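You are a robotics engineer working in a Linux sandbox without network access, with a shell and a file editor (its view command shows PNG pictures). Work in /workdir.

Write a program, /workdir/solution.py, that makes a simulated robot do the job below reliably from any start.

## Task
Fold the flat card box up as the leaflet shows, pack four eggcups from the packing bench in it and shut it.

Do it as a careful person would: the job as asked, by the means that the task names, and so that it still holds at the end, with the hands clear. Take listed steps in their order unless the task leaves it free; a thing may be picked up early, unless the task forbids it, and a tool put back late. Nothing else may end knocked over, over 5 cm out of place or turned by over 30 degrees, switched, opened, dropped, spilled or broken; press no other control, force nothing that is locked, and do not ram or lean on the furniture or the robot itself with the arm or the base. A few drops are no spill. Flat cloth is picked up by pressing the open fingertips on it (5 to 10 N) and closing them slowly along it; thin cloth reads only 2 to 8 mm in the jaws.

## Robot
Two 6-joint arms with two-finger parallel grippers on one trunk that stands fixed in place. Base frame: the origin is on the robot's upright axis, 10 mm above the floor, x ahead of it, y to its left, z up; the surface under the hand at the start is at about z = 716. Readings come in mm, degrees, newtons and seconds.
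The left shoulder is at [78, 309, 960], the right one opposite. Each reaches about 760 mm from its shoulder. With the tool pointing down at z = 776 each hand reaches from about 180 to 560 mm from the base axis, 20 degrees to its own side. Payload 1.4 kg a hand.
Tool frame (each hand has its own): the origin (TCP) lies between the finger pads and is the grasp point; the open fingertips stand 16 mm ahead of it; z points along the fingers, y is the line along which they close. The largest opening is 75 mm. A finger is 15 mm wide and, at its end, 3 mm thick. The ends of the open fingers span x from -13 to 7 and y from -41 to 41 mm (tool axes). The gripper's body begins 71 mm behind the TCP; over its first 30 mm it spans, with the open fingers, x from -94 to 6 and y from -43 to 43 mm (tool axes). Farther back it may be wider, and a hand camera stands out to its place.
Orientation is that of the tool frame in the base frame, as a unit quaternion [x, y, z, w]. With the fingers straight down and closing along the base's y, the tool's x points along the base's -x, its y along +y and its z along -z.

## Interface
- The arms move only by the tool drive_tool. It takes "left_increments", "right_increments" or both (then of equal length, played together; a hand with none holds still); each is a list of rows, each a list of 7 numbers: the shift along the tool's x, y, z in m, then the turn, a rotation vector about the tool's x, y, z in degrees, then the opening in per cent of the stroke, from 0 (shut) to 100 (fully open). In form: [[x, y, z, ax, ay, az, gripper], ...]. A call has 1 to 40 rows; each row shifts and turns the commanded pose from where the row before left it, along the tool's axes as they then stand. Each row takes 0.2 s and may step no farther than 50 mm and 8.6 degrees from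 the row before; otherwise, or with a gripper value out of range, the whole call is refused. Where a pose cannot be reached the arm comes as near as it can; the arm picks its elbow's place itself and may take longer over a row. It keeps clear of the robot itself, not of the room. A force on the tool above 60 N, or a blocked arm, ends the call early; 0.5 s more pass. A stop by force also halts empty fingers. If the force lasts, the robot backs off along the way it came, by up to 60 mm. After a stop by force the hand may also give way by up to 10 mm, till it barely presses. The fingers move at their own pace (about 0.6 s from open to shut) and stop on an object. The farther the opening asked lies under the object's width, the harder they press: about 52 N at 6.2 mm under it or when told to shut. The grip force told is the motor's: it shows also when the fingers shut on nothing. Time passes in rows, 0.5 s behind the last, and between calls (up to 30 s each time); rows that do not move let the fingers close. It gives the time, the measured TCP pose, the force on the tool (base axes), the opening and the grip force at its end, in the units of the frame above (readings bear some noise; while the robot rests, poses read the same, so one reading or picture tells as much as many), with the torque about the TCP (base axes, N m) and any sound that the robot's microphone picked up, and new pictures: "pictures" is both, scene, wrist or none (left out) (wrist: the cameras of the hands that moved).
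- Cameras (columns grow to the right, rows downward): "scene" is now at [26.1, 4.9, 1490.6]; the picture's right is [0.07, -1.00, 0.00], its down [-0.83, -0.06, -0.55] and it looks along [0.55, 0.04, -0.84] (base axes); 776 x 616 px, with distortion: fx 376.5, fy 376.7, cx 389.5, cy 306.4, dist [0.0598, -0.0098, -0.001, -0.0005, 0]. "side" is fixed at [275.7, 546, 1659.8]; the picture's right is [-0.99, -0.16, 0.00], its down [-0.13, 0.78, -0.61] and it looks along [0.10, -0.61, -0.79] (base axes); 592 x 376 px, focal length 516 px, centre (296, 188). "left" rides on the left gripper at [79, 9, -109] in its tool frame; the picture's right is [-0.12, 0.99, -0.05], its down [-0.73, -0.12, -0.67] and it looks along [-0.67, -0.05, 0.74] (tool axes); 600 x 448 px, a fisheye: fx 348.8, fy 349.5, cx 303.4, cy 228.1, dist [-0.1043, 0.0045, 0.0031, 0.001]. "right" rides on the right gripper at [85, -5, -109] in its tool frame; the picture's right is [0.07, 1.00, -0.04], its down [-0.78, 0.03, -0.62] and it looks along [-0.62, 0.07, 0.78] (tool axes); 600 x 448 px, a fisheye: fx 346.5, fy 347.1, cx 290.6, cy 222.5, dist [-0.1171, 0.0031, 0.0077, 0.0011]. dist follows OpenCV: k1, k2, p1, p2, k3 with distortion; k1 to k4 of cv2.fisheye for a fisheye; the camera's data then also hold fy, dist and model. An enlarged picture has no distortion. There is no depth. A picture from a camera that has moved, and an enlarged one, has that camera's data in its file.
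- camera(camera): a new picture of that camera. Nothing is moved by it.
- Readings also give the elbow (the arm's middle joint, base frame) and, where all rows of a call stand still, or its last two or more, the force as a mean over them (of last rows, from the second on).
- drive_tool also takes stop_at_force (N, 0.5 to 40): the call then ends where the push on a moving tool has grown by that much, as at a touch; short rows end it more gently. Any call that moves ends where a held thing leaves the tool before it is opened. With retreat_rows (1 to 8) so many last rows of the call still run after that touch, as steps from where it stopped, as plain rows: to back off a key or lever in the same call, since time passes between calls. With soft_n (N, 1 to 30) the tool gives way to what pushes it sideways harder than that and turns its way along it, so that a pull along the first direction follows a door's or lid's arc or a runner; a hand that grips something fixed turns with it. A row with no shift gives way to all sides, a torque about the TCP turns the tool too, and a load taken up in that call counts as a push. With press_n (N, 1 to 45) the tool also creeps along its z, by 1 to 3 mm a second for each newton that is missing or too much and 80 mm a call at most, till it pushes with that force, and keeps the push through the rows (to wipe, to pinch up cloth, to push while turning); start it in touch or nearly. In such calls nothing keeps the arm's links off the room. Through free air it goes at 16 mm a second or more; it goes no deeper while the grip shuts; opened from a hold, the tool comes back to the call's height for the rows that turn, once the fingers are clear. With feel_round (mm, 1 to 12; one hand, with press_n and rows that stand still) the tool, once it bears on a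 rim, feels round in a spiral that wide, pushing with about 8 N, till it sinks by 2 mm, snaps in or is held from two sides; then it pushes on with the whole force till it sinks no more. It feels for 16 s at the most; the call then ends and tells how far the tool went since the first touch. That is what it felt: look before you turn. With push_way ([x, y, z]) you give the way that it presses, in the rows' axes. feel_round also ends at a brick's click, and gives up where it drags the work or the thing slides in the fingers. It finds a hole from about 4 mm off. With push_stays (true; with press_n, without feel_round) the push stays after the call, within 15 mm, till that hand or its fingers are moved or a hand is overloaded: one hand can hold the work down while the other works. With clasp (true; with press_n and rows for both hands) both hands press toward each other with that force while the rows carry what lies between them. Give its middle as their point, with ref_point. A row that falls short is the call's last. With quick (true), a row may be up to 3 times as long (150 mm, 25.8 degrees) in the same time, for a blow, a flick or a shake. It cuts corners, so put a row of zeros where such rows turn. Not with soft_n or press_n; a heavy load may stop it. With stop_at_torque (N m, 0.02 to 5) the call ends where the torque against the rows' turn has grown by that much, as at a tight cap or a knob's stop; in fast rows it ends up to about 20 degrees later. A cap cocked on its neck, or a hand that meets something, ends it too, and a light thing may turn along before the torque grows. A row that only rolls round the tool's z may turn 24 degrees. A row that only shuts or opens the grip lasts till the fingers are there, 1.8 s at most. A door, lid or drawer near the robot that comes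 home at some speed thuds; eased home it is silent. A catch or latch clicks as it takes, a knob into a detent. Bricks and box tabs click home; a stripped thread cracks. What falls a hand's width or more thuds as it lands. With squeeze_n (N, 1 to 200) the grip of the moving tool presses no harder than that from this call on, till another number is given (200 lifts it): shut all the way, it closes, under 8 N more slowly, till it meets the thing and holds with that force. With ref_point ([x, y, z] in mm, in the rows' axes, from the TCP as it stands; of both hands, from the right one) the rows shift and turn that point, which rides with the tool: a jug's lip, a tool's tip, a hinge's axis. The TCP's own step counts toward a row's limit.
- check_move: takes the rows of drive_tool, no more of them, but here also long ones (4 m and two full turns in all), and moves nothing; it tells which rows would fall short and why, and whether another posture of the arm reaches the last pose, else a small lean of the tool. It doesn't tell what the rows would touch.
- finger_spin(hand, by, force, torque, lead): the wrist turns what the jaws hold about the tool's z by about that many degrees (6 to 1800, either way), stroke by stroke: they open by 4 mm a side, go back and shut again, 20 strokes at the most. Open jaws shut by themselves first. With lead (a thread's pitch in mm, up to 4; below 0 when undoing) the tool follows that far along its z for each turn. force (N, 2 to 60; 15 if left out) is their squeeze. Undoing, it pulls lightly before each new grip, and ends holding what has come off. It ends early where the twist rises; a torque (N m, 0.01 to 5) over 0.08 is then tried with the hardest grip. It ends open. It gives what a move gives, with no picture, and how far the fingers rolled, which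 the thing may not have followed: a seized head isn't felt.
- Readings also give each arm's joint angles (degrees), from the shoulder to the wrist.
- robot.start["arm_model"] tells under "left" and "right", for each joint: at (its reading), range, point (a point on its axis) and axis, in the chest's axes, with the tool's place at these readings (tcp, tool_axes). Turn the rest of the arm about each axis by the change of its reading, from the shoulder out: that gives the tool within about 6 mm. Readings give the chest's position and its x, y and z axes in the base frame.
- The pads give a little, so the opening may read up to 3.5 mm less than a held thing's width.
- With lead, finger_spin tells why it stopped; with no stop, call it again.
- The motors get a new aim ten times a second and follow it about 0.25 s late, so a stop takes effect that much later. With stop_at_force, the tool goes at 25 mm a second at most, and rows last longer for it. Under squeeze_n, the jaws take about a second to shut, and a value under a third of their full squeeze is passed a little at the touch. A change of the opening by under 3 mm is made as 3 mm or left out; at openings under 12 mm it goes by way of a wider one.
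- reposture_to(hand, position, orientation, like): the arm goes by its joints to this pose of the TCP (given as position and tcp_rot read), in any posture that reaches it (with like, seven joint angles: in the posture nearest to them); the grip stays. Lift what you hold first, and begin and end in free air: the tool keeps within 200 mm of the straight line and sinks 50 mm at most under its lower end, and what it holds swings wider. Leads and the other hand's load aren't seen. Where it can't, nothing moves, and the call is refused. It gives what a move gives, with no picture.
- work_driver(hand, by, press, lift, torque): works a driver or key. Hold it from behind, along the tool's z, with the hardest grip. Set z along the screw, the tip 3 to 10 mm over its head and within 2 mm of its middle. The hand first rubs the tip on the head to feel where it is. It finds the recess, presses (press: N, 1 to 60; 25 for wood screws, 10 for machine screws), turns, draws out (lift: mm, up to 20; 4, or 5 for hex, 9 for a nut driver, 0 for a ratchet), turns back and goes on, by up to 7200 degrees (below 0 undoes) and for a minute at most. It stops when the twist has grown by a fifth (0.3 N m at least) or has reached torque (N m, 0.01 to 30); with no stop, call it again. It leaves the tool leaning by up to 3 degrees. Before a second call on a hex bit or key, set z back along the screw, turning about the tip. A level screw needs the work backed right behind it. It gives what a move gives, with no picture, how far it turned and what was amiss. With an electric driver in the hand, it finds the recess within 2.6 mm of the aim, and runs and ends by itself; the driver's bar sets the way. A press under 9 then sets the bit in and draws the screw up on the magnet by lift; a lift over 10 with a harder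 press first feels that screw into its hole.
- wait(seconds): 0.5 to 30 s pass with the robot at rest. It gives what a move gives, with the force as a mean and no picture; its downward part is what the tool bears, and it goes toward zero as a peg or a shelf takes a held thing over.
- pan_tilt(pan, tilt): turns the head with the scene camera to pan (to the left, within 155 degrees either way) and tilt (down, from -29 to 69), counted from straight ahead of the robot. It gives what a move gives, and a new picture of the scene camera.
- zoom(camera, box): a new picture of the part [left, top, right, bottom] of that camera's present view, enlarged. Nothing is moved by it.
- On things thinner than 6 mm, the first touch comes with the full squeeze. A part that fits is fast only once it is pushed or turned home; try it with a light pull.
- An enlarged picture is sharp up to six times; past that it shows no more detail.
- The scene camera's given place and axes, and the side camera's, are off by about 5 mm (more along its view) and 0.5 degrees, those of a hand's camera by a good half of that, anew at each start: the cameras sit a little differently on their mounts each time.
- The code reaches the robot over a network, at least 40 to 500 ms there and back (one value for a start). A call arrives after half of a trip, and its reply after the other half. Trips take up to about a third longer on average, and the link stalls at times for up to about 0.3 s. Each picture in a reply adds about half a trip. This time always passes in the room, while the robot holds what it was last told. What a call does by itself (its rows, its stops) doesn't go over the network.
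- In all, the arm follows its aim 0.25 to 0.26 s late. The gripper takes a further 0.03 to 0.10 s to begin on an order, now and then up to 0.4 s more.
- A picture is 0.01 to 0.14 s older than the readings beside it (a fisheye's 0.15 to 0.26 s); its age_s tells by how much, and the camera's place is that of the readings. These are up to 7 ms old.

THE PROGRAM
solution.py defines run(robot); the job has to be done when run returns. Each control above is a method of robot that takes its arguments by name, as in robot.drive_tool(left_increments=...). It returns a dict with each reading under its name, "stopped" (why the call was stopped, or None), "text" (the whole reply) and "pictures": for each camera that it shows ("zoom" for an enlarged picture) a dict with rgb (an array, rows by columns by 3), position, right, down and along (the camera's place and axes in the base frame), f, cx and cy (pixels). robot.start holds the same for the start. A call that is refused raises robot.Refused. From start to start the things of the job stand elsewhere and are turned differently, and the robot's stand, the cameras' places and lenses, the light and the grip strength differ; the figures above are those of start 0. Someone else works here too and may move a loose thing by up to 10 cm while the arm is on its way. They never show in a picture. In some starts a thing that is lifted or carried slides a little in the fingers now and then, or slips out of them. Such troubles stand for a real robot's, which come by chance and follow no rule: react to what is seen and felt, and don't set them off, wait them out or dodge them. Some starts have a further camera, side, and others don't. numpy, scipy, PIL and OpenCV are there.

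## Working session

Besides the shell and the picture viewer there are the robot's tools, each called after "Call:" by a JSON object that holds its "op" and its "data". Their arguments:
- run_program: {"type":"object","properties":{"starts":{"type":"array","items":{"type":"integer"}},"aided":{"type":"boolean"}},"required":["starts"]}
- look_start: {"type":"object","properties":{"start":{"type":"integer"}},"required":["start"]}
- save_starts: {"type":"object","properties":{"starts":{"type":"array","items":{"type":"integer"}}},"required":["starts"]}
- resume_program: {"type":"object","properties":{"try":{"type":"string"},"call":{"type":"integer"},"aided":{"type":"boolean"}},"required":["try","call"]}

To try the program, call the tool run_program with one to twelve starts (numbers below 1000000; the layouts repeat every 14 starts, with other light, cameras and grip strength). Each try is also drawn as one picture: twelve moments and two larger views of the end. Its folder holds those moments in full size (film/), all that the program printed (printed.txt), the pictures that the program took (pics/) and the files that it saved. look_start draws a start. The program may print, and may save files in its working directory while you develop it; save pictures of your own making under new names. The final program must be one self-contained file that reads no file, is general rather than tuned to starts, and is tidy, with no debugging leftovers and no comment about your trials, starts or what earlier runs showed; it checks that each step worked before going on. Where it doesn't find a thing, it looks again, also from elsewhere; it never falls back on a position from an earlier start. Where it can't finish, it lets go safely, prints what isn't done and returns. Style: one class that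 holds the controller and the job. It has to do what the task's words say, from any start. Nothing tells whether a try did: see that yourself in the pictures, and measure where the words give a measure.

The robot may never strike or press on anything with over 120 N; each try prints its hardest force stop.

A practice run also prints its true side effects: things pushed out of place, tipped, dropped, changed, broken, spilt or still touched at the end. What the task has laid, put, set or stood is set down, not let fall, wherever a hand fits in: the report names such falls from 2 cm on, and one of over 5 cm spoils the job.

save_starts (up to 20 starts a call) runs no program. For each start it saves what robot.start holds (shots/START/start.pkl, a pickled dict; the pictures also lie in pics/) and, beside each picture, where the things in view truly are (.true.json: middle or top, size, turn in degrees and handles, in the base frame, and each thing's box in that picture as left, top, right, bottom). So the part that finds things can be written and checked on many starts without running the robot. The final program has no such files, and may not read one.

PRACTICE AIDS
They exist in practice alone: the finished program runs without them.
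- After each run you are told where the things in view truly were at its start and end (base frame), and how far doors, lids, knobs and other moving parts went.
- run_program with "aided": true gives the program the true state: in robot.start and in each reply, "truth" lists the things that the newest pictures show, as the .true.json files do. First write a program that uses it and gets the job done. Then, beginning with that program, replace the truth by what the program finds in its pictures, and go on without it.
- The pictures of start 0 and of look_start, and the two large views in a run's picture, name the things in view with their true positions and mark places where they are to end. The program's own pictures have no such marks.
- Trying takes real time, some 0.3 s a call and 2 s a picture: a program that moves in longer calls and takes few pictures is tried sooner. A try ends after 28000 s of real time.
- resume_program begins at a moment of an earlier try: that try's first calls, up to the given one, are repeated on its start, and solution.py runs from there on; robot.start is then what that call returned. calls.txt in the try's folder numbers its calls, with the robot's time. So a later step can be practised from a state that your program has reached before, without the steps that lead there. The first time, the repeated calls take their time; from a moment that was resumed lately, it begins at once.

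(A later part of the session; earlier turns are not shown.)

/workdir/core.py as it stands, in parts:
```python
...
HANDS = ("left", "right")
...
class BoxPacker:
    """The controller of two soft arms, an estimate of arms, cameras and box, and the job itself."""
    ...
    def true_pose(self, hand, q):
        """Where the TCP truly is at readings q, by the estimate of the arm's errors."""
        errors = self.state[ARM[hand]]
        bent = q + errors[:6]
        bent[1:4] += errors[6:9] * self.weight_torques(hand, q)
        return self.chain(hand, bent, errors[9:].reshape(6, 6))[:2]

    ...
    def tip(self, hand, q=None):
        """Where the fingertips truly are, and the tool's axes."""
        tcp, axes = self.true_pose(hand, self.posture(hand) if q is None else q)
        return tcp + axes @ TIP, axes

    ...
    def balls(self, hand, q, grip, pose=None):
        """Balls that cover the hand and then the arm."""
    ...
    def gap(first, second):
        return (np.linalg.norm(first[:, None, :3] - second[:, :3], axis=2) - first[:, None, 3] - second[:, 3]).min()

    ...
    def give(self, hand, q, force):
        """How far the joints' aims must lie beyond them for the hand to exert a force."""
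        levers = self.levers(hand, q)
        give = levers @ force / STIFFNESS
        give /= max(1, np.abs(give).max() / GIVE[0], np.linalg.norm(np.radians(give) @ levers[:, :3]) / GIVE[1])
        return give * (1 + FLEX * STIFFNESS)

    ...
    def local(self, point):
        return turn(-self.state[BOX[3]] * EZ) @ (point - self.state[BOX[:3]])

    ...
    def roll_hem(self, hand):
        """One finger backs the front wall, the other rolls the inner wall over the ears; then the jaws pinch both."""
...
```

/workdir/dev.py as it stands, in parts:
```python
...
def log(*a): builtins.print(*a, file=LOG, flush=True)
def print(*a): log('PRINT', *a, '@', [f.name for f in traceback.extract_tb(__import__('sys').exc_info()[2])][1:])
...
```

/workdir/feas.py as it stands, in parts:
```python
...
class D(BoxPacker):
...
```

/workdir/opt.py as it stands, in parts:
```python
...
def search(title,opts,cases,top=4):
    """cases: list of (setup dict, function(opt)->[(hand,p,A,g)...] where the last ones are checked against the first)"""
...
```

```bash
cd /workdir && grep -n "checkpoint break_cre" -A50 runs/086_start151/log.txt | cut -c1-230 | head -60
```

```text
73:== checkpoint break_creases call 309 t 715.3 T[402 -7 730 0 t0] inner=16.2? flap=20.8 FS=20.3 FW=20.0 NS=67.7 NW=22.3
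74-311 LOOK s321/366 [396.4  -3.3   0.2] err [-5.6  3.7  0.2] 
75-315 LOOK s261/293 [395.4  -2.9   0.3] err [-6.4  4.1  0.3] 
76-   !! gap 13 trunk 110
77-    . 318 torque 145 u 1.6 v -28 z 34.1 Fu -4.4 Fv 2.6 Fz -2.6 g 50.4 3 T[379 -6 730 -8 t0] inner=16.2 flap=20.8? FS=60.6 FW=20.0? NS=67.7 NW=22.3?
78-    . 319 torque 191 u -4.6 v -29 z 33.4 Fu -5.5 Fv 2.1 Fz -1.4 g 50.4 2 T[374 -5 730 -10 t0] inner=16.2 flap=20.8? FS=61.1 FW=20.0? NS=67.7 NW=22.3?
79-    . 321 bent u -41.4 v -56 z 1.2 Fu -7.2 Fv 3.8 Fz -15.1 g 51.3 6 T[329 5 730 -26 t0] inner=16.2 flap=20.8? FS=27.5 FW=20.0? NS=67.6 NW=22.3?
80-    . 322 off u 20.3 v -15 z 33.8 Fu -0.2 Fv -0.1 Fz -0.0 g 49.9 0 T[329 5 730 -26 t0] inner=16.2 flap=20.8? FS=34.9 FW=20.0? NS=67.6 NW=22.3?
81-328 LOOK s0/229 r0/94 [395.4  -2.9   0.3] err [66.6 -7.5 26.3] FS=90(35) FFE=-28(0) FBE=-28(0) LOST
82-331 LOOK s0/177 r0/65 [395.4  -2.9   0.3] err [41.8 10.1 27.4] back=0(-0) FS=90(35) FFE=-28(0) FBE=-28(0) LOST
83-334 LOOK s250/323 r0/181 [349.1  -9.3 -26.9] err [-4.5  3.7  0.2] back=-0(-0) FS=40(35) FFE=-9(0) FBE=2(0) 
84-336 LOOK s249/323 [349.1  -9.3 -26.9] err [-4.9  3.7  0.1] 
85-340 LOOK s186/252 [348.8  -9.3 -27. ] err [-4.6  3.7  0.1] FFE=-9(0) 
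86-    . 343 torque 145 u -5.5 v -21 z 34.9 Fu -4.4 Fv -0.1 Fz -0.2 g 50.4 2 T[351 -13 730 -28 t0] inner=16.2 flap=20.8? FS=92.0 FW=20.0? NS=67.6 NW=22.3?
87-    . 345 bent u -33.9 v -42 z 1.1 Fu -6.7 Fv -0.1 Fz -13.5 g 50.4 2 T[324 -7 730 -39 t0] inner=16.2 flap=20.8? FS=90.5 FW=20.0? NS=67.5 NW=22.3?
88-    . 346 off u 18.3 v -17 z 33.7 Fu -0.0 Fv 0.3 Fz -0.8 g 49.9 0 T[324 -7 730 -39 t0] inner=16.2 flap=20.8? FS=50.8 FW=20.0? NS=67.5 NW=22.3?
89-352 LOOK s0/189 r0/108 [348.8  -9.3 -27. ] err [25.2 -2.7 12. ] FS=90(51) FFE=-28(0) FBE=-28(0) LOST
90-355 LOOK s0/140 r0/55 [348.8  -9.3 -27. ] err [14.8  3.7 12.5] back=-1(0) FS=90(51) FFE=-28(0) FBE=-28(0) LOST
91-358 LOOK s214/314 r0/186 [329.8  -9.4 -39.2] err [-4.2  3.6  0.2] back=-0(0) FS=53(51) FFE=0(0) FBE=-1(0) 
92-360 LOOK s223/319 [329.7  -9.3 -39.2] err [-4.3  3.7 -0.2] 
93-364 LOOK s164/258 [329.3  -9.1 -39.2] err [-3.9  3.7 -0. ] 
94-    . 367 torque 145 u -7.0 v -25 z 32.9 Fu -4.1 Fv 0.1 Fz 0.3 g 50.4 1 T[330 -12 730 -41 t0] inner=16.2 flap=20.8? FS=92.9 FW=20.0? NS=67.5 NW=22.3?
95-    . 369 bent u -30.6 v -43 z 1.6 Fu -6.1 Fv -0.7 Fz -15.5 g 50.4 2 T[308 -3 730 -50 t0] inner=16.2 flap=20.8? FS=91.1 FW=20.0? NS=67.5 NW=22.3?
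96-    . 370 off u 17.6 v -18 z 32.7 Fu -0.3 Fv -0.8 Fz 1.5 g 49.9 0 T[308 -3 730 -49 t0] inner=16.2 flap=20.8? FS=53.8 FW=20.0? NS=67.5 NW=22.3?
97-376 LOOK s0/198 r0/117 [329.3  -9.1 -39.2] err [21.5 -6.3 10.1] FS=90(54) FFE=-28(0) FBE=-28(0) LOST
98-   >> 377 heard: thud
99-   >> 378 heard: thud
100-379 LOOK s0/140 r0/51 [329.3  -9.1 -39.2] err [ 13.5 -49.3  10.1] back=-0(-0) FS=90(54) FFE=-28(0) FBE=-28(0) LOST
101-PRINT While trying to raise the sides: the box is not to be seen @ ['raise_sides', 'fold', 'look', 'seek_box']
102-382 drag [398.  -5.   0.]
103-392 LOOK s0/266 [398.  -5.   0.] err [  50. -217.   12.] NS=68() LOST
104-393 LOOK s0/150 [398.  -5.   0.] err [  50. -217.   12.] back=-0() NS=68() LOST
105-PRINT While trying to raise the sides: the box is not to be seen @ ['raise_sides', 'shift', 'look', 'seek_box']
106-396 drag [398.  -5.   0.]
107-406 LOOK s0/266 [398.  -5.   0.] err [  50. -217.   12.] NS=68() LOST
108-407 LOOK s0/150 [398.  -5.   0.] err [  50. -217.   12.] back=-0() NS=68() LOST
109-PRINT While trying to raise the sides: the box is not to be seen @ ['raise_sides', 'shift', 'look', 'seek_box']
110-GAVE UP raise_sides
```

```bash
cd /workdir && cat src/c_move.py
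```

```text
    # ------------------------------------------------------------------ motion

    def play(self, tracks, **options):
        """Drives the hands along steps of (joint angles, opening, force), leading friction and load by the aim."""
        for hand, other in OTHER.items():
            if other not in tracks and self.force[other][2] < -10:      # a hand that holds braces against the other
                tracks = {**tracks, other: [(self.goal[other], self.grip[other],
                                             np.r_[-0.6 * force[:2], self.force[other][2:]])
                                            for _, _, force in tracks[hand]]}
        rows = [(i, row) for i, step in enumerate(zip(*tracks.values())) for row in self.rows(dict(zip(tracks, step)))]
        for first in range(0, len(rows), 40):
            self.call("drive_tool", **options,
                      **{hand + "_increments": [row[hand] for _, row in rows[first:first + 40]] for hand in tracks})
            trouble = self.reply["stopped"] or next((key for key in self.reply if "out of reach" in key), None)
            if trouble:
                for hand in sorted(tracks, key=lambda hand: -self.force[hand][2]):
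                    self.settle(hand)
                if "held thing" not in trouble:
                    raise RuntimeError(f"a move was cut short: {trouble}")
                done = rows[min(first + int(re.search(r"\d+", trouble)[0]), len(rows)) - 1][0]
                return self.play({hand: track[done + 1:] or track[-1:] for hand, track in tracks.items()}, **options)

    def settle(self, hand):
        """Tells a hand to be where it is, so that it bears no load and its aim is known."""
        self.aim[hand], self.goal[hand], self.force[hand] = self.read_pose(hand), self.joints(hand), FREE
        with suppress(self.robot.Refused):
            self.call("reposture_to", hand=hand, position=self.reply[hand + "_position"],
                      orientation=self.reply[hand + "_tcp_rot"], like=self.reply[hand + "_joint angles"])

    def rows(self, step):
        """The robot's rows that take the hands on to a step."""
        moves = {}
        for hand, (q, grip, force) in step.items():
            self.lead[hand] = np.clip(self.lead[hand] + 12 * (q - self.goal[hand]), -1, 1)
            self.goal[hand], self.grip[hand], self.force[hand] = q, grip, force
            told = q + self.slack_slopes(hand, q) @ self.slack[hand][0] + self.give(hand, q, force)
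            told = np.clip(told, *(self.model[hand]["range"] + (3, -3)).T)
            (start, was), self.aim[hand] = self.aim[hand], self.chain(hand, told)[:2]
            moves[hand] = (was.T @ (self.aim[hand][0] - start), turn_vector(was.T @ self.aim[hand][1]))
        parts = 1 + int(np.max(np.linalg.norm(list(moves.values()), axis=2) / (49, 8.5)))
        return [{hand: np.r_[shift @ turn(spin * i / parts) / parts / 1000, spin / parts,
                             100 * self.grip[hand] / STROKE].tolist() for hand, (shift, spin) in moves.items()}
                for i in range(parts)]

    def give(self, hand, q, force):
        """How far the joints' aims must lie beyond them for the hand to exert a force."""
        levers = self.levers(hand, q)
        give = levers @ force / STIFFNESS
        give /= max(1, np.abs(give).max() / GIVE[0], np.linalg.norm(np.radians(give) @ levers[:, :3]) / GIVE[1])
        return give * (1 + FLEX * STIFFNESS)

    def call(self, control, **arguments):
        reply = getattr(self.robot, control)(**arguments)
        self.clicks += "".join(re.findall(r"heard.*", reply["text"])).count("click")
        if "left_position" in reply:
            self.reply = reply
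        return reply

    def move(self, ways, pace=20.0, **options):
        """Takes the hands through their lists of ways in straight lines, in step, by pace mm a row."""
        tracks = {hand: [] for hand in ways}
        last = {hand: Way(*self.tip(hand, self.goal[hand]), self.grip[hand], self.force[hand]) for hand in ways}
        for k in range(max(len(w) for w in ways.values())):
            ahead = {hand: w[min(k, len(w) - 1)] for hand, w in ways.items()}
            spins = {hand: turn_vector(last[hand].axes.T @ way.axes) for hand, way in ahead.items()}
            parts = 1 + int(max(max(np.linalg.norm(way.point - last[hand].point) / pace,
                                    np.linalg.norm(spins[hand]) / min(7.0, pace)) for hand, way in ahead.items()))
            for hand, way in ahead.items():
                old, q = last[hand], tracks[hand][-1][0] if tracks[hand] else self.goal[hand]
                way = way._replace(grip=old.grip if way.grip is None else way.grip)
                for t in np.arange(1, parts + 1) / parts:
                    q, miss = self.solve(hand, old.point + t * (way.point - old.point),
                                         old.axes @ turn(t * spins[hand]), q)
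                    if miss > 3:
                        raise RuntimeError(f"the {hand} hand cannot reach {way.point.round()}")
                    tracks[hand].append((q, way.grip, old.force + t * (way.force - old.force)))
                last[hand] = way
        self.play(tracks, **options)

    def swing(self, hand, way):
        """Takes a hand through free air by its joints, without letting it dip."""
        start, (end, miss) = self.goal[hand], self.solve(hand, way.point, way.axes)
        if miss > 3:
            raise RuntimeError(f"the {hand} hand cannot reach {way.point.round()}")
        path = np.linspace(start, end, 3 + int(np.abs((end - start) / [4, 4, 5, 6, 6, 7]).max()))
        poses = [self.tip(hand, q) for q in path]
        heights = np.array([point[2] - self.hang(axes) for point, axes in poses])
        lifts = np.maximum(np.linspace(heights[0], heights[-1], len(path)) - heights, 0)
        self.play({hand: [(self.solve(hand, point + lift * EZ, axes, q)[0],
                           self.grip[hand] if way.grip is None else way.grip, FREE)
                          for q, (point, axes), lift in zip(path, poses, lifts)][1:]})
        self.gauge_slack(hand)

    def slack_slopes(self, hand, q):
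        """How the joints' shortfall in free air grows with their friction, their sag and the aim's offset."""
        _, _, points, pivots, _ = self.chain(hand, q)
        twists = np.vstack([np.radians(np.cross(pivots, (400, 0, 760) - points)).T, pivots.T])
        return np.hstack([np.diag(self.lead[hand]), np.eye(6), np.linalg.inv(twists)])

    def gauge_slack(self, hand):
        """Learns from the shortfall that a move through free air has left."""
        q, (slack, doubt) = self.goal[hand], self.slack[hand]
        slopes, scatter = self.slack_slopes(hand, q), np.linalg.inv(self.levers(hand, q).T) * np.repeat((30, 0.15), 3)
        gain = doubt @ slopes.T @ np.linalg.inv(slopes @ doubt @ slopes.T + scatter @ scatter.T + 0.02 * np.eye(6))
        self.slack[hand] = (slack + gain @ (self.strain(hand) - slopes @ slack),
                            doubt - gain @ slopes @ doubt + SLACK[1] / 400)
```

```bash
cd /workdir && for d in runs/086_* runs/082_* runs/076_*; do echo $d; grep -E "\. [0-9]+ (s 0|s 4|shut) " $d/log.txt | sed 's/T\[[^]]*\]//; s/flap=[^ ]* //; s/[FN]BE=[^ ]* //g; s/[FN]W=[^ ]*//g' | tr -s ' ' | head -3; done
```

```text
runs/086_start147
 . 436 s 0 u 29.0 v -14 z 71.7 Fu -0.7 Fv -0.0 Fz -0.3 g 47.1 0 front=51.8 rim=1.5 inner=49.2 FS=85.4 FFE=84.4 NS=85.9 NFE=84.5 
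 . 437 s 4 u -27.1 v -14 z 48.1 Fu -0.2 Fv -1.3 Fz -4.5 g 29.3 1 front=89.9 rim=9.9 inner=104.9 FS=84.5 FFE=89.7 NS=85.2 NFE=89.6 
 . 439 shut u -14.2 v -16 z 34.3 Fu -0.6 Fv -2.2 Fz -10.8 g 15.6 28 front=90.5 rim=31.2 inner=125.8 FS=86.6 FFE=89.9 NS=86.6 NFE=89.9 
runs/086_start148
 . 456 s 0 u 29.3 v -13 z 70.6 Fu -0.9 Fv -0.3 Fz 0.1 g 47.7 0 front=52.0 rim=1.4 inner=49.5 FS=85.0 FFE=83.9 NS=86.4 NFE=84.5 
 . 457 s 4 u -26.2 v -13 z 45.9 Fu -0.0 Fv -1.1 Fz -3.2 g 27.3 0 front=89.4 rim=10.2 inner=110.8 FS=84.1 FFE=89.5 NS=86.0 NFE=89.5 
 . 459 shut u -10.7 v -15 z 29.9 Fu -0.3 Fv -1.5 Fz -8.2 g 10.8 28 front=90.5 rim=47.3 inner=124.2 FS=87.1 FFE=89.9 NS=87.2 NFE=89.9 
runs/086_start149
 . 496 s 0 u 28.6 v -11 z 71.9 Fu -0.6 Fv 0.0 Fz -0.5 g 46.9 0 front=52.2 rim=1.5 inner=49.4 FS=87.1 FFE=86.0 NS=85.5 NFE=85.5 
 . 497 s 4 u -26.5 v -13 z 47.1 Fu 0.0 Fv -0.9 Fz -3.5 g 27.6 0 front=90.5 rim=10.8 inner=106.3 FS=86.7 FFE=90.1 NS=85.5 NFE=90.2 
 . 499 shut u -9.3 v -14 z 27.8 Fu -0.1 Fv -0.5 Fz -7.2 g 10.8 31 front=90.5 rim=46.9 inner=124.8 FS=87.4 FFE=89.9 NS=87.2 NFE=89.9 
runs/086_start150
 . 471 s 0 u 30.3 v -14 z 75.9 Fu -3.5 Fv -2.3 Fz -1.2 g 47.0 0 front=48.7 rim=2.4 inner=56.2 FS=86.3 FFE=86.4 NS=82.8 NFE=80.9 
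 . 472 s 4 u -34.2 v -10 z 63.6 Fu -4.8 Fv -9.7 Fz -16.5 g 29.3 0 front=90.5 rim=8.4 inner=69.1 FS=86.1 FFE=90.2 NS=81.5 NFE=90.9 
 . 474 shut u -8.4 v -11 z 55.8 Fu -4.9 Fv -12.6 Fz -25.7 g 0.0 39 front=90.9 rim=18.1 inner=74.6 FS=85.8 FFE=99.0 NS=81.5 NFE=93.3 
runs/086_start151
runs/086_start152
 . 408 s 0 u 28.7 v -13 z 72.1 Fu -0.5 Fv 0.3 Fz -0.6 g 46.9 0 front=52.6 rim=1.5 inner=48.8 FS=86.2 FFE=85.9 NS=86.6 NFE=85.1 
 . 409 s 4 u -27.5 v -13 z 48.6 Fu 0.0 Fv -0.8 Fz -3.6 g 29.4 1 front=90.5 rim=10.8 inner=103.1 FS=85.9 FFE=90.0 NS=86.2 NFE=90.0 
 . 411 shut u -6.7 v -14 z 26.6 Fu 0.1 Fv 0.1 Fz -4.5 g 8.8 31 front=90.6 rim=54.0 inner=123.4 FS=87.4 FFE=90.0 NS=87.4 NFE=90.0 
runs/086_start154
 . 435 s 0 u 29.0 v -12 z 70.1 Fu -1.0 Fv -0.5 Fz -0.2 g 47.6 0 front=52.7 rim=1.5 inner=50.0 FS=86.1 FFE=84.4 NS=85.8 NFE=84.2 
 . 436 s 4 u -28.2 v -13 z 47.0 Fu 0.0 Fv -1.0 Fz -3.4 g 29.1 0 front=90.5 rim=11.2 inner=104.8 FS=85.4 FFE=90.3 NS=85.4 NFE=90.3 
 . 438 shut u -10.6 v -13 z 28.0 Fu -0.1 Fv -1.0 Fz -7.0 g 11.2 26 front=90.5 rim=46.9 inner=124.2 FS=87.1 FFE=89.9 NS=87.1 NFE=89.9 
runs/082_start147
 . 403 s 0 u 27.2 v -13 z 71.5 Fu 0.5 Fv 1.1 Fz -0.5 g 47.9 0 front=53.8 rim=1.4 inner=48.8 FS=86.2 FFE=84.9 NS=82.3 NFE=85.8 
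 . 404 s 4 u -18.8 v -8 z 53.0 Fu -1.8 Fv -1.4 Fz -7.7 g 28.5 0 front=90.7 rim=13.0 inner=103.4 FS=85.3 FFE=92.8 NS=82.2 NFE=91.7 
 . 406 shut u -14.3 v -10 z 50.5 Fu -0.9 Fv -1.8 Fz -15.0 g 14.8 32 front=90.4 rim=6.5 inner=122.1 FS=85.3 FFE=90.0 NS=83.9 NFE=90.1 
runs/082_start148
 . 406 s 0 u 29.3 v -15 z 72.7 Fu -1.5 Fv -0.3 Fz -0.7 g 46.9 0 front=51.6 rim=1.5 inner=48.4 FS=84.8 FFE=85.8 NS=86.8 NFE=84.8 
 . 407 s 4 u -23.7 v -11 z 50.4 Fu -0.8 Fv -1.3 Fz -6.3 g 29.2 0 front=90.5 rim=11.3 inner=102.7 FS=84.6 FFE=90.6 NS=86.4 NFE=90.1 
 . 409 shut u -11.9 v -14 z 33.0 Fu -0.1 Fv -0.8 Fz -7.9 g 12.2 28 front=90.5 rim=41.9 inner=124.6 FS=87.0 FFE=89.9 NS=87.0 NFE=89.9 
runs/082_start149
 . 462 s 0 u 27.8 v -14 z 72.7 Fu -0.2 Fv 0.3 Fz -0.6 g 46.9 0 front=53.7 rim=1.3 inner=49.0 FS=86.4 FFE=85.7 NS=85.3 NFE=86.4 
 . 463 s 4 u -21.3 v -10 z 51.7 Fu -1.3 Fv -1.3 Fz -6.9 g 27.6 0 front=90.5 rim=11.6 inner=103.7 FS=85.9 FFE=90.1 NS=85.3 NFE=90.4 
 . 465 shut u -9.8 v -13 z 30.6 Fu -0.1 Fv -0.4 Fz -6.7 g 11.5 31 front=90.5 rim=45.5 inner=124.6 FS=87.2 FFE=89.9 NS=87.2 NFE=89.9 
runs/082_start150
runs/082_start151
runs/082_start152
 . 409 s 0 u 27.5 v -14 z 74.1 Fu 0.3 Fv 0.8 Fz -0.1 g 47.9 0 front=53.2 rim=1.4 inner=49.4 FS=88.4 FFE=86.2 NS=86.4 NFE=-39.0 
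 . 410 s 4 u -24.7 v -12 z 47.9 Fu -0.4 Fv -0.8 Fz -4.2 g 27.3 0 front=87.6 rim=11.0 inner=108.0 FS=88.1 FFE=89.4 NS=81.0 NFE=-50.9 
 . 412 shut u -9.1 v -14 z 22.4 Fu 0.2 Fv 0.2 Fz -4.5 g 9.8 28 front=90.7 rim=48.0 inner=127.3 FS=90.1 FFE=90.0 NS=80.5 NFE=-52.4 
runs/082_start153
 . 406 s 0 u 28.8 v -13 z 72.5 Fu -1.0 Fv -0.3 Fz -0.4 g 47.0 0 front=51.8 rim=1.5 inner=49.5 FS=86.3 FFE=87.3 NS=85.8 NFE=85.6 
 . 407 s 4 u -23.0 v -10 z 51.3 Fu -1.2 Fv -1.4 Fz -7.4 g 29.3 0 front=90.5 rim=11.7 inner=104.7 FS=86.2 FFE=90.2 NS=85.8 NFE=90.2 
 . 409 shut u -7.8 v -13 z 27.0 Fu 0.1 Fv -0.0 Fz -5.0 g 8.2 42 front=90.6 rim=56.0 inner=122.8 FS=87.6 FFE=90.0 NS=87.6 NFE=90.0 
runs/076_start140
 . 437 s 0 u 28.1 v -14 z 73.1 Fu -1.2 Fv -1.5 Fz 0.3 g 47.7 0 front=53.8 rim=1.3 inner=48.5 FS=89.2 FFE=86.9 NS=86.9 NFE=86.4 
 . 438 s 4 u -21.3 v -9 z 51.5 Fu -1.8 Fv -1.8 Fz -7.5 g 29.0 0 front=90.5 rim=11.5 inner=101.6 FS=89.1 FFE=90.1 NS=86.9 NFE=90.1 
 . 441 shut u -11.1 v -11 z 29.2 Fu 0.2 Fv -0.5 Fz -6.1 g 12.2 28 front=90.5 rim=39.9 inner=127.7 FS=89.4 FFE=90.0 NS=88.2 NFE=89.9 
runs/076_start141
 . 433 s 0 u 28.7 v -13 z 71.7 Fu -0.6 Fv 0.5 Fz -0.5 g 47.6 0 front=53.2 rim=1.5 inner=49.7 FS=86.8 FFE=86.5 NS=86.6 NFE=85.3 
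 . 434 s 4 u -22.6 v -10 z 50.7 Fu -1.3 Fv -1.2 Fz -6.6 g 28.6 0 front=90.5 rim=11.8 inner=105.8 FS=86.6 FFE=90.1 NS=86.3 NFE=90.1 
 . 436 shut u -8.7 v -13 z 26.5 Fu 0.2 Fv 0.1 Fz -4.3 g 10.1 26 front=90.6 rim=49.6 inner=124.6 FS=87.6 FFE=90.0 NS=87.6 NFE=90.0 
runs/076_start142
runs/076_start143
 . 399 s 0 u 28.5 v -13 z 71.4 Fu -0.2 Fv 0.6 Fz -0.3 g 47.1 0 front=53.1 rim=1.6 inner=49.3 FS=85.1 FFE=84.6 NS=85.4 NFE=84.8 
 . 400 s 4 u -24.7 v -13 z 50.5 Fu -1.1 Fv -1.2 Fz -6.7 g 29.1 0 front=90.5 rim=11.4 inner=102.7 FS=84.6 FFE=90.6 NS=85.1 NFE=90.5 
 . 403 shut u -9.7 v -16 z 32.7 Fu -0.2 Fv -0.2 Fz -7.0 g 10.7 28 front=90.5 rim=46.6 inner=124.3 FS=87.2 FFE=89.9 NS=87.2 NFE=89.9 
runs/076_start144
 . 433 s 0 u 27.2 v -12 z 71.9 Fu 0.2 Fv 0.2 Fz -0.3 g 47.1 0 front=52.2 rim=1.5 inner=50.3 FS=89.7 FFE=87.1 NS=86.7 NFE=86.2 
 . 434 s 4 u -23.6 v -10 z 49.4 Fu -0.6 Fv -1.0 Fz -6.1 g 29.4 0 front=90.5 rim=11.7 inner=107.8 FS=89.6 FFE=90.1 NS=86.7 NFE=90.1 
 . 436 shut u -10.2 v -13 z 24.7 Fu 0.5 Fv 0.1 Fz -3.6 g 9.9 27 front=90.6 rim=50.2 inner=125.0 FS=89.9 FFE=90.0 NS=88.2 NFE=90.0 
runs/076_start145
runs/076_start146
 . 419 s 0 u 27.6 v -13 z 73.1 Fu -0.7 Fv -0.9 Fz -0.2 g 47.7 0 front=53.8 rim=1.3 inner=48.5 FS=84.7 FFE=83.7 NS=86.8 NFE=85.2 
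 . 420 s 4 u -23.1 v -9 z 50.4 Fu -0.5 Fv -1.0 Fz -4.8 g 29.0 0 front=90.5 rim=11.5 inner=104.9 FS=84.1 FFE=90.7 NS=86.8 NFE=90.1 
 . 422 shut u -11.3 v -12 z 35.0 Fu -0.1 Fv -0.9 Fz -8.7 g 11.8 29 front=90.5 rim=41.4 inner=124.9 FS=87.0 FFE=89.9 NS=87.3 NFE=89.9 
```

```bash
cd /workdir && cat dev.py | cut -c1-260; ls runs/086_start150 | grep -E "4[4-7][0-9]" | tr '\n' ' '; sed -n 470,473p runs/086_start150/calls.txt | cut -c1-300
```

```text
import pickle, os, time, traceback
np.set_printoptions(precision=1, suppress=True, linewidth=200)
LOG = open('log.txt', 'a')
import builtins
def log(*a): builtins.print(*a, file=LOG, flush=True)
def print(*a): log('PRINT', *a, '@', [f.name for f in traceback.extract_tb(__import__('sys').exc_info()[2])][1:])
NAMES = {'left side': 'far side', 'right side': 'near side', 'front wall': 'front', 'wall top': 'rim', 'inner wall': 'inner', 'back wall': 'back', 'lid': 'lid', 'lid flap': 'flap',
         'left front ear': 'far front ear', 'right front ear': 'near front ear', 'left back ear': 'far back ear', 'right back ear': 'near back ear', 'left lid wing': 'far wing', 'right lid wing': 'near wing'}
def short(n): return ''.join(w[0] for w in n.split()).upper() if ' ' in n else n
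class Dev(BoxPacker):
    ncall = 0; npic = 0
    def call(self, control, **k):
        self.ncall += 1
        r = BoxPacker.call(self, control, **k)
        self.note(r)
        for line in r['text'].split('\n'):
            if not line.startswith(('stops so far', 't:', 'left_', 'right_', 'chest', 'head', 'left joints', 'right joints')) and control not in ('camera', 'zoom'): log('   >>', self.ncall, line[:300])
        return r
    def note(self, r):
        if not hasattr(self, 'T'): self.T = {}
        self.fresh = set()
        for t in r.get('truth', []):
            if t['name'].startswith('flat'):
                n = NAMES.get(t['name'][14:], t['name'][14:]); self.T[n] = t; self.fresh.add(n)
    def truth(self, *names):
        if '' not in self.T: return ''
        b = self.T['']
        return 'T[%d %d %d %d t%d] ' % (*b['centre'], b['yaw'] % 360 - 180, b['tilt']) + ' '.join('%s=%.1f%s' % (short(n), self.T[n]['now'], '' if n in self.fresh else '?') for n in (names or CREASES) if n in self.T and (names or abs(self.T[n]['now']) > 1))
    def choose(self, hand, options, ways, *a):
        o = BoxPacker.choose(self, hand, options, ways, *a); who = traceback.extract_stack()[-2].name
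        if who != 'best':
            m = self.margin(hand, ways(o), self.obstacles(), *a[1:])
            if m < 0: log('   choose', who, hand, o if not isinstance(o, np.ndarray) else '', 'room %.0f' % m, ' '.join('%s%.0f' % p for p in zip(('joint', 'elbow', 'bench', 'box', 'trunk', 'arm'), self.rooms) if p[1] < 6))
        return o
    fits = ()
    def fit(self, p, *a):
        r = BoxPacker.fit(self, p, *a)
        self.fits = (*self.fits, '%s%d/%d' % (p['camera'][0], *r))
        return r
    def calibrate(self, hand, spots):
        self.fits = (); BoxPacker.calibrate(self, hand, spots); log(self.ncall, 'cal', *self.fits, self.state[BOX], self.truth('lid'))
    def measure(self, cameras, folds):
        self.fits = (); n = self.ncall; pickle.dump(([p['n'] for p in cameras], folds, self.dump()), open('m%03d.pkl' % n, 'wb'))
        self.fresh = set().union(*[p['fresh'] for p in cameras])
        r = BoxPacker.measure(self, cameras, folds)
        d = (self.state[BOX[[0, 1, 3]]] - truebox(self)) if self.fresh and '' in self.T else ''
        pickle.dump((self.T, self.fresh), open('t%03d.pkl' % n, 'wb'))
        log(n, 'LOOK', *self.fits[-len(cameras):], self.state[BOX[[0, 1, 3]]], 'err', d, *['%s=%.0f(%s)' % (short(k), self.state[FOLD[k]], '%.0f' % self.T[k]['now'] if k in self.fresh else '') for k in CREASES if k in folds or (k in self.fresh and abs(self.T[k
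        return r
    def carry(self, cup, place):
        r = BoxPacker.carry(self, cup, place); log(self.ncall, 'carry', cup[:2], place[:2], r); return r
    def drag(self, place):
        log(self.ncall, 'drag', np.array(place)); BoxPacker.drag(self, place)
    def gauge_mount(self, hand):
        BoxPacker.gauge_mount(self, hand); log('   mount', hand, self.state[MOUNT[hand]])
    def tell(self, tag, hand, *names):
        log(self.ncall, tag, hand[0], self.local(self.tip(hand)[0]), 'F', turn(-self.state[BOX[3]] * EZ) @ self.felt(hand), self.truth(*names))
    watch = (); tags = ()
    def pad(self, tag, hand, crease, out, side=1):
        if self.watch and tag.split()[0] in self.tags: self.shoot(hand, None if tag == 'L' else (160, 90, 440, 300))
        q = self.joints(hand); L = self.levers(hand, q); Wr = np.linalg.solve(L / STIFFNESS[:, None], self.strain(hand) - self.slack_slopes(hand, q) @ self.slack[hand][0])
        p, A = self.tip(hand); o = heading(out + self.state[BOX[3]])
        p = self.local(p + A[:, 1] * np.sign(A[:, 1] @ o) * side * self.reply[hand + '_opening'] / 2 - A[:, 0] * np.clip(60 * A[2, 0], -7, 6)) - np.r_[crease, 0]; F = self.felt(hand)
        log('    .', self.ncall, tag, 'u %.1f v %.0f z %.1f Fu %.1f Fv %.1f Fz %.1f' % (p @ heading(out), p @ heading(out + 90), p[2], F @ o, F @ np.cross(EZ, o), F[2]), 'g %.1f %.0f' % (self.reply[hand + '_opening'], self.reply[hand + '_grasp_force']), self.t
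    def shoot(self, camera, box=None, head=None):
        p = BoxPacker.shoot(self, camera, box, head); p.update(n=self.ncall, fresh=self.fresh)
        cv2.imwrite('p%03d_%s.jpg' % (self.ncall, camera), p['rgb'][..., ::-1], [1, 95])
        pickle.dump((dict(p, rgb=None, red=None), self.dump()), open('p%03d.pkl' % self.ncall, 'wb'))
        return p
    def dump(self): return {k: ({a: b for a, b in v.items() if a not in ('pictures', 'rgb', 'red')} if k in ('reply', 'scene') else v) for k, v in self.__dict__.items() if k not in ('robot', 'last')}
    def save(self, tag):
        pickle.dump(self.dump(), open('ck_%s.pkl' % tag, 'wb')); log('== checkpoint', tag, 'call', self.ncall, 't', self.reply['t'], self.truth())
    @staticmethod
    def load(robot, path):
        b = Dev.__new__(Dev); d = pickle.load(open(path, 'rb')); b.__dict__.update(d[-1] if isinstance(d, tuple) else d); b.robot = robot
        return b
    def play(self, tracks, **o):
        n = len(next(iter(tracks.values()))); g = 999; tg = 999
        for k in list(range(0, n, 3)) + [n - 1]:
            B = [self.balls(h, *(tracks[h][k][:2] if h in tracks else (self.goal[h], self.grip[h]))) for h in HANDS]
            g = min(g, self.gap(*B)); tg = min(tg, *map(self.trunk_gap, B))
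        if g < 15 or tg < 12: log('   !! gap %.0f trunk %.0f' % (g, tg))
        BoxPacker.play(self, tracks, **o)
def run(robot):
    try: main(robot)
    except Exception: log(traceback.format_exc(limit=-4))
m446.pkl m447.pkl m457.pkl m468.pkl p444.pkl p444_left.jpg p446.pkl p446_scene.jpg p447.pkl p447_scene.jpg p455.pkl p455_left.jpg p457.pkl p457_scene.jpg p466.pkl p466_left.jpg p468.pkl p468_scene.jpg t446.pkl t447.pkl t457.pkl t468.pkl 470 1181.8 s drive_tool
471 1183.6 s drive_tool
472 1189.1 s drive_tool
473 1191.6 s drive_tool
```

```bash
cd /workdir && cat src/b_kin.py
```

```text
    # ------------------------------------------------------------------ kinematics

    def chain(self, hand, q, flaws=None):
        """TCP and tool axes, then each joint's point and axis and each link's turn, at joint angles q."""
        m = self.model[hand]
        axes, shift, points, pivots, links = np.eye(3), np.zeros(3), [], [], []
        for i, (point, axis) in enumerate(zip(m["point"], m["axis"])):
            points.append(axes @ point + shift)
            pivots.append(axes @ axis)
            links.append(axes)
            step = turn(axis * (q[i] - m["at"][i]))
            if flaws is not None:
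                shift = shift + axes @ flaws[i, :3]
                step = turn(flaws[i, 3:]) @ step
            shift, axes = shift + axes @ (point - step @ point), axes @ step
        return axes @ m["tcp"] + shift, axes @ m["axes"], np.array(points), np.array(pivots), links

    def weight_torques(self, hand, q):
        """Roughly what the arm's own weight loads its three pitch joints with, in N m."""
        _, axes, points, pivots, _ = self.chain(hand, q)
        centres = np.array([points[1] + points[2], points[2] + points[3], points[3] + points[5],
                            2 * points[5] + 40 * axes[:, 2]]) / 2
        weights, outward = np.array([14.0, 10.0, 8.0, 7.0]), skew(pivots[1]) @ EZ
        return np.array([weights[j:] @ ((centres[j:] - points[j + 1]) @ outward) for j in range(3)]) / 1000

    def true_pose(self, hand, q):
        """Where the TCP truly is at readings q, by the estimate of the arm's errors."""
        errors = self.state[ARM[hand]]
        bent = q + errors[:6]
        bent[1:4] += errors[6:9] * self.weight_torques(hand, q)
        return self.chain(hand, bent, errors[9:].reshape(6, 6))[:2]

    def error_slopes(self, hand, q, point):
        """How a point that rides on the tool shifts and turns with each of the arm's errors (6 by 45)."""
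        _, _, points, pivots, links = self.chain(hand, q)
        joints = np.vstack([np.radians(np.cross(pivots, point - points)).T, pivots.T])
        blocks = [joints, joints[:, 1:4] * self.weight_torques(hand, q)]
        for origin, link in zip(points, links):
            blocks.append(np.block([[link, -np.radians(skew(point - origin)) @ link], [np.zeros((3, 3)), link]]))
        return np.hstack(blocks)

    def solve(self, hand, point, axes, q=None, pose=None):
        """The joint angles that put the fingertips at point, with these axes as near as may be, and the miss."""
        m = self.model[hand]
        low, high = (m["range"] + (0 if pose else (4, -4))).T
        if q is None:
            way = bearing(point - m["point"][0])
            roll = (way - bearing(np.cross(axes[:, 1], EZ) - axes[:, 0]) + 180) % 360 - 180
            q = np.array([way * m["axis"][0, 2], 45, 90, 40, 90, np.clip(roll, -110, 110) * m["axis"][0, 2]])
        for _ in range(25):
            tcp, now = (pose or self.true_pose)(hand, q)[:2]
            tip = tcp + now @ TIP
            miss = np.r_[point - tip, 30 * np.radians(turn_vector(axes @ now.T))]
            if np.linalg.norm(miss) < 0.02:
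                break
            _, _, points, pivots, _ = self.chain(hand, q)
            slopes = np.vstack([np.cross(pivots, tip - points).T, 30 * pivots.T])
            for _ in range(3):
                step = np.degrees(np.linalg.solve(slopes.T @ slopes + np.eye(6), slopes.T @ miss))
                stuck = np.where(step < 0, q <= low, q >= high) & (step != 0)
                if not stuck.any():
                    break
                slopes[:, stuck] = 0
            last, q = q, np.clip(q + step / max(1, np.abs(step).max() / 25), low, high)
            if np.abs(q - last).max() < 0.003:
                break
        return q, float(np.linalg.norm(miss))

    def read_pose(self, hand):
        return np.array(self.reply[hand + "_position"]), Rotation.from_quat(self.reply[hand + "_tcp_rot"]).as_matrix()

    def joints(self, hand):
        """The joints' readings, made finer by the reading of the tool's pose."""
        tcp, axes = self.read_pose(hand)
        rough = np.array(self.reply[hand + "_joint angles"])[JOINTS]
        return self.solve(hand, tcp + axes @ TIP, axes, rough, self.chain)[0]

    def posture(self, hand):
        """The joint angles without what the load has added to their readings."""
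        return self.joints(hand) - FLEX * STIFFNESS * self.strain(hand)

    def tip(self, hand, q=None):
        """Where the fingertips truly are, and the tool's axes."""
        tcp, axes = self.true_pose(hand, self.posture(hand) if q is None else q)
        return tcp + axes @ TIP, axes

    def levers(self, hand, q):
        tcp, axes, points, pivots, _ = self.chain(hand, q)
        return np.hstack([np.cross(pivots, tcp + axes @ TIP - points), pivots])

    def strain(self, hand):
        """How far each joint is behind what it was told."""
        q, (tcp, axes) = self.joints(hand), self.aim[hand]
        return self.solve(hand, tcp + axes @ TIP, axes, q, self.chain)[0] - q

    def felt(self, hand):
        """The force that the fingertips exert, from how far the soft joints have given way."""
        q, force = self.joints(hand), self.force[hand]
        give = self.levers(hand, q) / STIFFNESS[:, None]
        more = self.strain(hand) - self.slack_slopes(hand, q) @ self.slack[hand][0] - give @ force
        return force[:3] + np.linalg.lstsq(give[:, :3] / LAG[:, None], more / LAG, rcond=None)[0]

    @staticmethod
    def tool_balls(grip):
        """Balls (x, y, z, radius) that cover a hand in its tool frame: 24 for the gripper, then camera and wrist."""
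        finger = [(0, 1, 10, 6), (-3, 2, -2, 8), (-3, 5, -18, 10), (-22, 5, -18, 10), (-6, 10, -36, 13),
                  (-34, 8, -36, 13), (-8, 12, -58, 16), (-44, 12, -58, 16), (-80, 12, -60, 16)]
        return np.array([(x, s * (y + grip / 2), z, r) for s in (1, -1) for x, y, z, r in finger]
                        + [(x, y, -82, 24) for x in (-10, -44, -78) for y in (-27, 27)]
                        + [(87, 0, -120, 24), (50, 0, -122, 12), (25, 0, -122, 12), (0, 0, -122, 12),
                           (-44, 0, -110, 34), (-44, 0, -145, 34), (-44, 0, -178, 34)], float)

    def hang(self, axes):
        """How far the lowest part of a hand with these axes hangs below the middle of its fingertips."""
        balls = self.tool_balls(STROKE)
        return (balls[:, 3] - (balls[:, :3] - TIP) @ axes[2]).max()

    def balls(self, hand, q, grip, pose=None):
        """Balls that cover the hand and then the arm."""
        tcp, axes, points, pivots, _ = self.chain(hand, q)
        tcp, axes = pose or (tcp, axes)
        tool = self.tool_balls(grip)
        tool[:, :3] = tcp + tool[:, :3] @ axes.T
        neck = tcp + axes @ [-44, 0, -206]
        ahead = pivots[4] * np.sign(pivots[4] @ (points[4] - neck))
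        above = np.cross(unit(points[3] - points[2]), pivots[2])
        arm = [(*neck + 30 * ahead, 36), (*neck + 65 * ahead, 40), (*(points[3] + points[4]) / 2, 36)]
        arm += [(*points[3] + t * (points[2] + 60 * above - points[3]), 43) for t in np.linspace(0, 1, 8)]
        arm += [(*points[2] + t * (points[1] - points[2]), 48) for t in np.linspace(0, 1, 7)]
        return np.vstack([tool, arm])

    @staticmethod
    def gap(first, second):
        return (np.linalg.norm(first[:, None, :3] - second[:, :3], axis=2) - first[:, None, 3] - second[:, 3]).min()

    @staticmethod
    def trunk_gap(balls):
        """How far the hand keeps from the plate that carries the arms."""
        x, _, z, r = balls[:34].T
        return (np.hypot(np.maximum(x - 155, 0), np.maximum(z - 850, 0)) - r).min()
```

```bash
cd /workdir && cat feas.py | cut -c1-220; cat py; cat tmp/f2.py | cut -c1-200 | head -30
```

```text
"""dry feasibility of the folding steps at work poses"""
import os,sys,pickle,numpy as np,traceback
os.chdir('/workdir/tmp/dry'); open('log.txt','w').close(); sys.path.insert(0,'/workdir')
import solution as S
from solution import *
from builtins import print
start=pickle.load(open('/workdir/shots/4/start.pkl','rb'))
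V=os.environ.get("V")
class R: start=start; Refused=KeyError
S.print=lambda *a: D.out.append(a) or print("PRINT",*a)
class D(BoxPacker):
    out=[]; foot=[]
    def call(b,control,**k):
        r=dict(start,stopped=None,text='heard: click')
        for h in HANDS:
            t,A=b.chain(h,b.goal[h])[:2]; r[h+'_position']=t; r[h+'_tcp_rot']=Rotation.from_matrix(A).as_quat(); r[h+'_joint angles']=np.insert(b.goal[h],2,0); r[h+"_opening"]=max(2,b.grip[h])
        b.reply=r; b.clicks+=1; return r
    def posture(b,h): return b.goal[h]
    def settle(b,h): b.aim[h],b.goal[h],b.force[h]=b.read_pose(h),b.joints(h),FREE
    def pad(b,t,*a):
        if t[:2]=='a ' and os.environ.get('M'): b.out.append(t[2:])
    def overview(b): pass
    def is_shut(b): b.k=getattr(b,"k",0)+1; return b.k>1
    def shoot(b,*a): pass
    def measure(b,*a): return True
    def seek_cups(b):
        for h in HANDS: b.retire(h)
    def clear_cups(b): pass
    def look(b,folds={},*p):
        for n,v in folds.items(): b.state[FOLD[n]]=v
        return 100
    def choose(b,h,o,w,*a):
        o=BoxPacker.choose(b,h,o,w,*a); m=b.margin(h,w(o),b.obstacles(),*a[1:])
        if V and a[1:] and a[1] is not None: b.out.append("H%d/%d/%d"%o)
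        if m<2: b.out.append('%s:%.0f%s'%(traceback.extract_stack()[-2].name[:7],m,'' if m<-50 else 'jebxta'[b.rooms.argmin()]))
        return o
    def play(b,tracks,**o):
        n=len(next(iter(tracks.values()))); g=tg=99
        for k in list(range(0,n,3))+[n-1]:
            B=[b.balls(h,*(tracks[h][k][:2] if h in tracks else (b.goal[h],b.grip[h]))) for h in HANDS]
            g=min(g,b.gap(*B)); tg=min(tg,*map(b.trunk_gap,B))
            for p in np.vstack(B):
                d=p[2]-b.state[BOX[2]]-42
                if d<p[3]: b.foot.append((*b.local(p[:3])[:2],np.sqrt(p[3]**2-max(d,0)**2)))
        if g<8 or tg<8: b.out.append('%s:G%.0f/T%.0f'%([f.name for f in traceback.extract_stack() if f.name not in('play','move','visit','swing','rise','both')][-1][:7],g,tg))
        d=max(np.abs(b.levers(h,q)@f/STIFFNESS).max() for h in tracks for q,_,f in tracks[h])
        if d>30: b.out.append('%s:D%.0f'%([f.name for f in traceback.extract_stack() if f.name not in('play','move','visit','swing','rise','both')][-1][:7],d))
        d=min(b.trunk_gap(b.balls(h,q+b.give(h,q,f),g)) for h in tracks for q,g,f in tracks[h])
        if d<28: b.out.append('%s:AIM%.0f'%([f.name for f in traceback.extract_stack() if f.name not in('play','move','visit','swing','rise','both')][-1][:7],d))
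        BoxPacker.play(b,tracks,**o)
def go(x,y,th,steps=('fetch_blank','break_creases','raise_sides','tuck_ears','fold_front','fold_back','fold_lid','lift_lid','shut')):
    b=D(R); b.out=[]; b.state[BOX]=(x,y,722,th); b.home=np.array([x,y,th]); b.edges=[(heading(7),float(os.environ.get("E",200)))]
    for h in HANDS: b.retire(h)
    for s in steps:
        try: getattr(b,s)()
        except RuntimeError as e: b.out.append('FAIL '+s+' '+str(e)[4:9]); b.force={h:FREE for h in HANDS}
    print(x,y,th,*b.out,flush=True); return b
if __name__=='__main__':
    for a in sys.argv[1:]: b=go(*map(float,a.split(',')))
    np.save('foot.npy',np.array(D.foot))
#!/bin/bash
cd /workdir; OMP_NUM_THREADS=1 PYTHONPATH=.:$PYTHONPATH python3 "$@"
import feas
from feas import *
for x,y,th in ((398,-5,0),(370,-5,0),(435,-15,0),(400,5,4),(400,-15,-4)):
    b=D(R); b.out=[]; b.state[BOX]=(x,y,722,th); b.home=np.array([x,y,th]); b.edges=[(heading(7),200)]
    for n in ('far side','near side','front','rim','inner','far wing','near wing'): b.state[FOLD[n]]=90
    b.state[FOLD['back']]=33;b.state[FOLD['flap']]=60
    for h in HANDS: b.retire(h)
    try: b.shut()
    except RuntimeError as e: print(e, traceback.format_exc().splitlines()[-7:-4], b.local(np.array(eval(str(e).split('reach ')[1].replace('. ','.,')))))
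    print(x,y,th,b.out)
```

```bash
cd /workdir && cat > tmp/g1.py <<'EOF'
import feas,glob,re
from feas import *
def load(path):
    b=D.__new__(D); d=pickle.load(open(path,'rb')); b.__dict__.update(d[-1] if isinstance(d,tuple) else d); b.robot=R; b.out=[]; return b
if __name__=='__main__':
  for d in sorted(glob.glob('/workdir/runs/086_*')+glob.glob('/workdir/runs/082_*')+glob.glob('/workdir/runs/076_*')):
    L=open(d+'/log.txt').read(); m=re.search(r'\. (\d+) s 0.*\n.*s 4 (.*?) g ',L)
    if not m: continue
    n=int(m[1]); f=max(p for p in glob.glob(d+'/p???.pkl') if int(p[-7:-4])<n)
    b=load(f); rec=[]
    def play(tracks,**o):
        BoxPacker.play(b,tracks,**o)
        B=[b.balls(h,b.goal[h],b.grip[h],b.true_pose(h,b.goal[h])) for h in HANDS]
        G=np.linalg.norm(B[0][:,None,:3]-B[1][:,:3],axis=2)-B[0][:,None,3]-B[1][:,3]
        A=b.balls('right',b.goal['right']+b.give('right',b.goal['right'],b.force['right']),0)
        rec.append('g%.0f%s a%.0f q%s'%(G.min(),np.unravel_index(G.argmin(),G.shape),b.gap(B[0],A),b.goal['left'].round()))
    b.play=play; b.roll_hem('left')
    p,A=b.tip('right',b.goal['right'])
    print(d[-12:],m[2],'R',b.local(p)[:2].round(),A[:,2].round(2)*10); print('     ',*[r.replace('np.int64','') for r in rec[-4:-2]])
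  print(b.model['left']['range'].T)
EOF
./py tmp/g1.py
```

```text
076_start140 u -21.3 v -9 z 51.5 Fu -1.8 Fv -1.8 Fz -7.5 R [ -8. -18.] [ 2.   5.4 -8.2]
      g143((9), (4)) a210 q[  4.  44. 119. -10.  32.  22.] g82((18), (21)) a137 q[ 30.  40. 100.  24.  88.  31.]
076_start141 u -22.6 v -10 z 50.7 Fu -1.3 Fv -1.2 Fz -6.6 R [ -8. -18.] [ 2.   5.4 -8.2]
      g143((9), (4)) a210 q[  1.  45. 114.   3.  30.  22.] g82((18), (21)) a137 q[26. 42. 95. 34. 85. 30.]
076_start143 u -24.7 v -13 z 50.5 Fu -1.1 Fv -1.2 Fz -6.7 R [ -8. -18.] [ 2.1  5.3 -8.2]
      g143((9), (4)) a207 q[  3.  46. 115.  -5.  30.  19.] g82((18), (21)) a134 q[28. 42. 96. 28. 85. 28.]
076_start144 u -23.6 v -10 z 49.4 Fu -0.6 Fv -1.0 Fz -6.1 R [ -8. -18.] [ 1.9  5.4 -8.2]
      g143((9), (4)) a209 q[  3.  45. 119.  -5.  33.  21.] g82((18), (21)) a135 q[28. 41. 98. 31. 88. 28.]
076_start146 u -23.1 v -9 z 50.4 Fu -0.5 Fv -1.0 Fz -4.8 R [ -8. -18.] [ 1.9  5.4 -8.2]
      g143((9), (4)) a200 q[  4.  44. 119.  -8.  34.  24.] g82((18), (21)) a127 q[29. 41. 98. 29. 89. 31.]
082_start147 u -18.8 v -8 z 53.0 Fu -1.8 Fv -1.4 Fz -7.7 R [ -8. -18.] [ 1.9  5.4 -8.2]
      g143((9), (4)) a206 q[  3.  44. 116.  -3.  32.  22.] g82((18), (21)) a133 q[27. 42. 93. 35. 86. 28.]
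082_start148 u -23.7 v -11 z 50.4 Fu -0.8 Fv -1.3 Fz -6.3 R [ -8. -18.] [ 1.7  5.5 -8.2]
      g143((9), (4)) a210 q[  6.  40. 127. -18.  37.  28.] g82((18), (21)) a138 q[ 32.  37. 101.  26.  92.  33.]
082_start149 u -21.3 v -10 z 51.7 Fu -1.3 Fv -1.3 Fz -6.9 R [ -9. -20.] [ 2.   5.4 -8.2]
      g145((9), (4)) a206 q[  3.  44. 116.   0.  32.  23.] g84((18), (21)) a134 q[28. 41. 95. 34. 87. 31.]
082_start152 u -24.7 v -12 z 47.9 Fu -0.4 Fv -0.8 Fz -4.2 R [ -8. -18.] [ 2.   5.4 -8.2]
      g143((9), (4)) a199 q[  3.  43. 117.  -0.  31.  19.] g82((18), (21)) a125 q[28. 41. 94. 35. 86. 26.]
082_start153 u -23.0 v -10 z 51.3 Fu -1.2 Fv -1.4 Fz -7.4 R [ -7. -17.] [ 1.8  5.5 -8.2]
      g142((9), (4)) a200 q[  2.  41. 122.  -9.  33.  21.] g81((18), (21)) a128 q[28. 39. 99. 30. 88. 28.]
086_start147 u -27.1 v -14 z 48.1 Fu -0.2 Fv -1.3 Fz -4.5 R [ -8. -18.] [ 2.   5.4 -8.2]
      g143((9), (4)) a205 q[  2.  44. 116.  -1.  31.  20.] g82((18), (21)) a132 q[27. 41. 94. 34. 86. 27.]
086_start148 u -26.2 v -13 z 45.9 Fu -0.0 Fv -1.1 Fz -3.2 R [ -8. -18.] [ 1.8  5.4 -8.2]
      g143((9), (4)) a209 q[  5.  41. 122. -13.  36.  25.] g82((18), (21)) a138 q[30. 39. 99. 27. 91. 31.]
086_start149 u -26.5 v -13 z 47.1 Fu 0.0 Fv -0.9 Fz -3.5 R [ -9. -19.] [ 2.   5.4 -8.2]
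      g144((9), (4)) a205 q[  3.  43. 116.  -0.  32.  23.] g83((18), (21)) a133 q[28. 41. 95. 34. 87. 31.]
086_start150 u -34.2 v -10 z 63.6 Fu -4.8 Fv -9.7 Fz -16.5 R [ -8. -18.] [ 0.2  5.7 -8.2]
      g136((9), (23)) a188 q[  5.  34. 148. -60.  42.  44.] g76((16), (23)) a129 q[ 35.  24. 127.  -8.  99.  33.]
086_start152 u -27.5 v -13 z 48.6 Fu 0.0 Fv -0.8 Fz -3.6 R [ -8. -18.] [ 0.1  5.7 -8.2]
      g135((9), (23)) a176 q[  3.  43. 116.   0.  31.  18.] g67((20), (23)) a114 q[28. 41. 94. 35. 86. 25.]
086_start154 u -28.2 v -13 z 47.0 Fu 0.0 Fv -1.0 Fz -3.4 R [ -8. -18.] [ 1.9  5.4 -8.2]
      g143((9), (4)) a209 q[  5.  44. 121. -15.  33.  27.] g82((18), (21)) a136 q[30. 41. 97. 25. 88. 33.]
[[-148.  -88.   20.  -88.    2. -118.]
 [ 173.  118.  175.   88.  178.  118.]]
```

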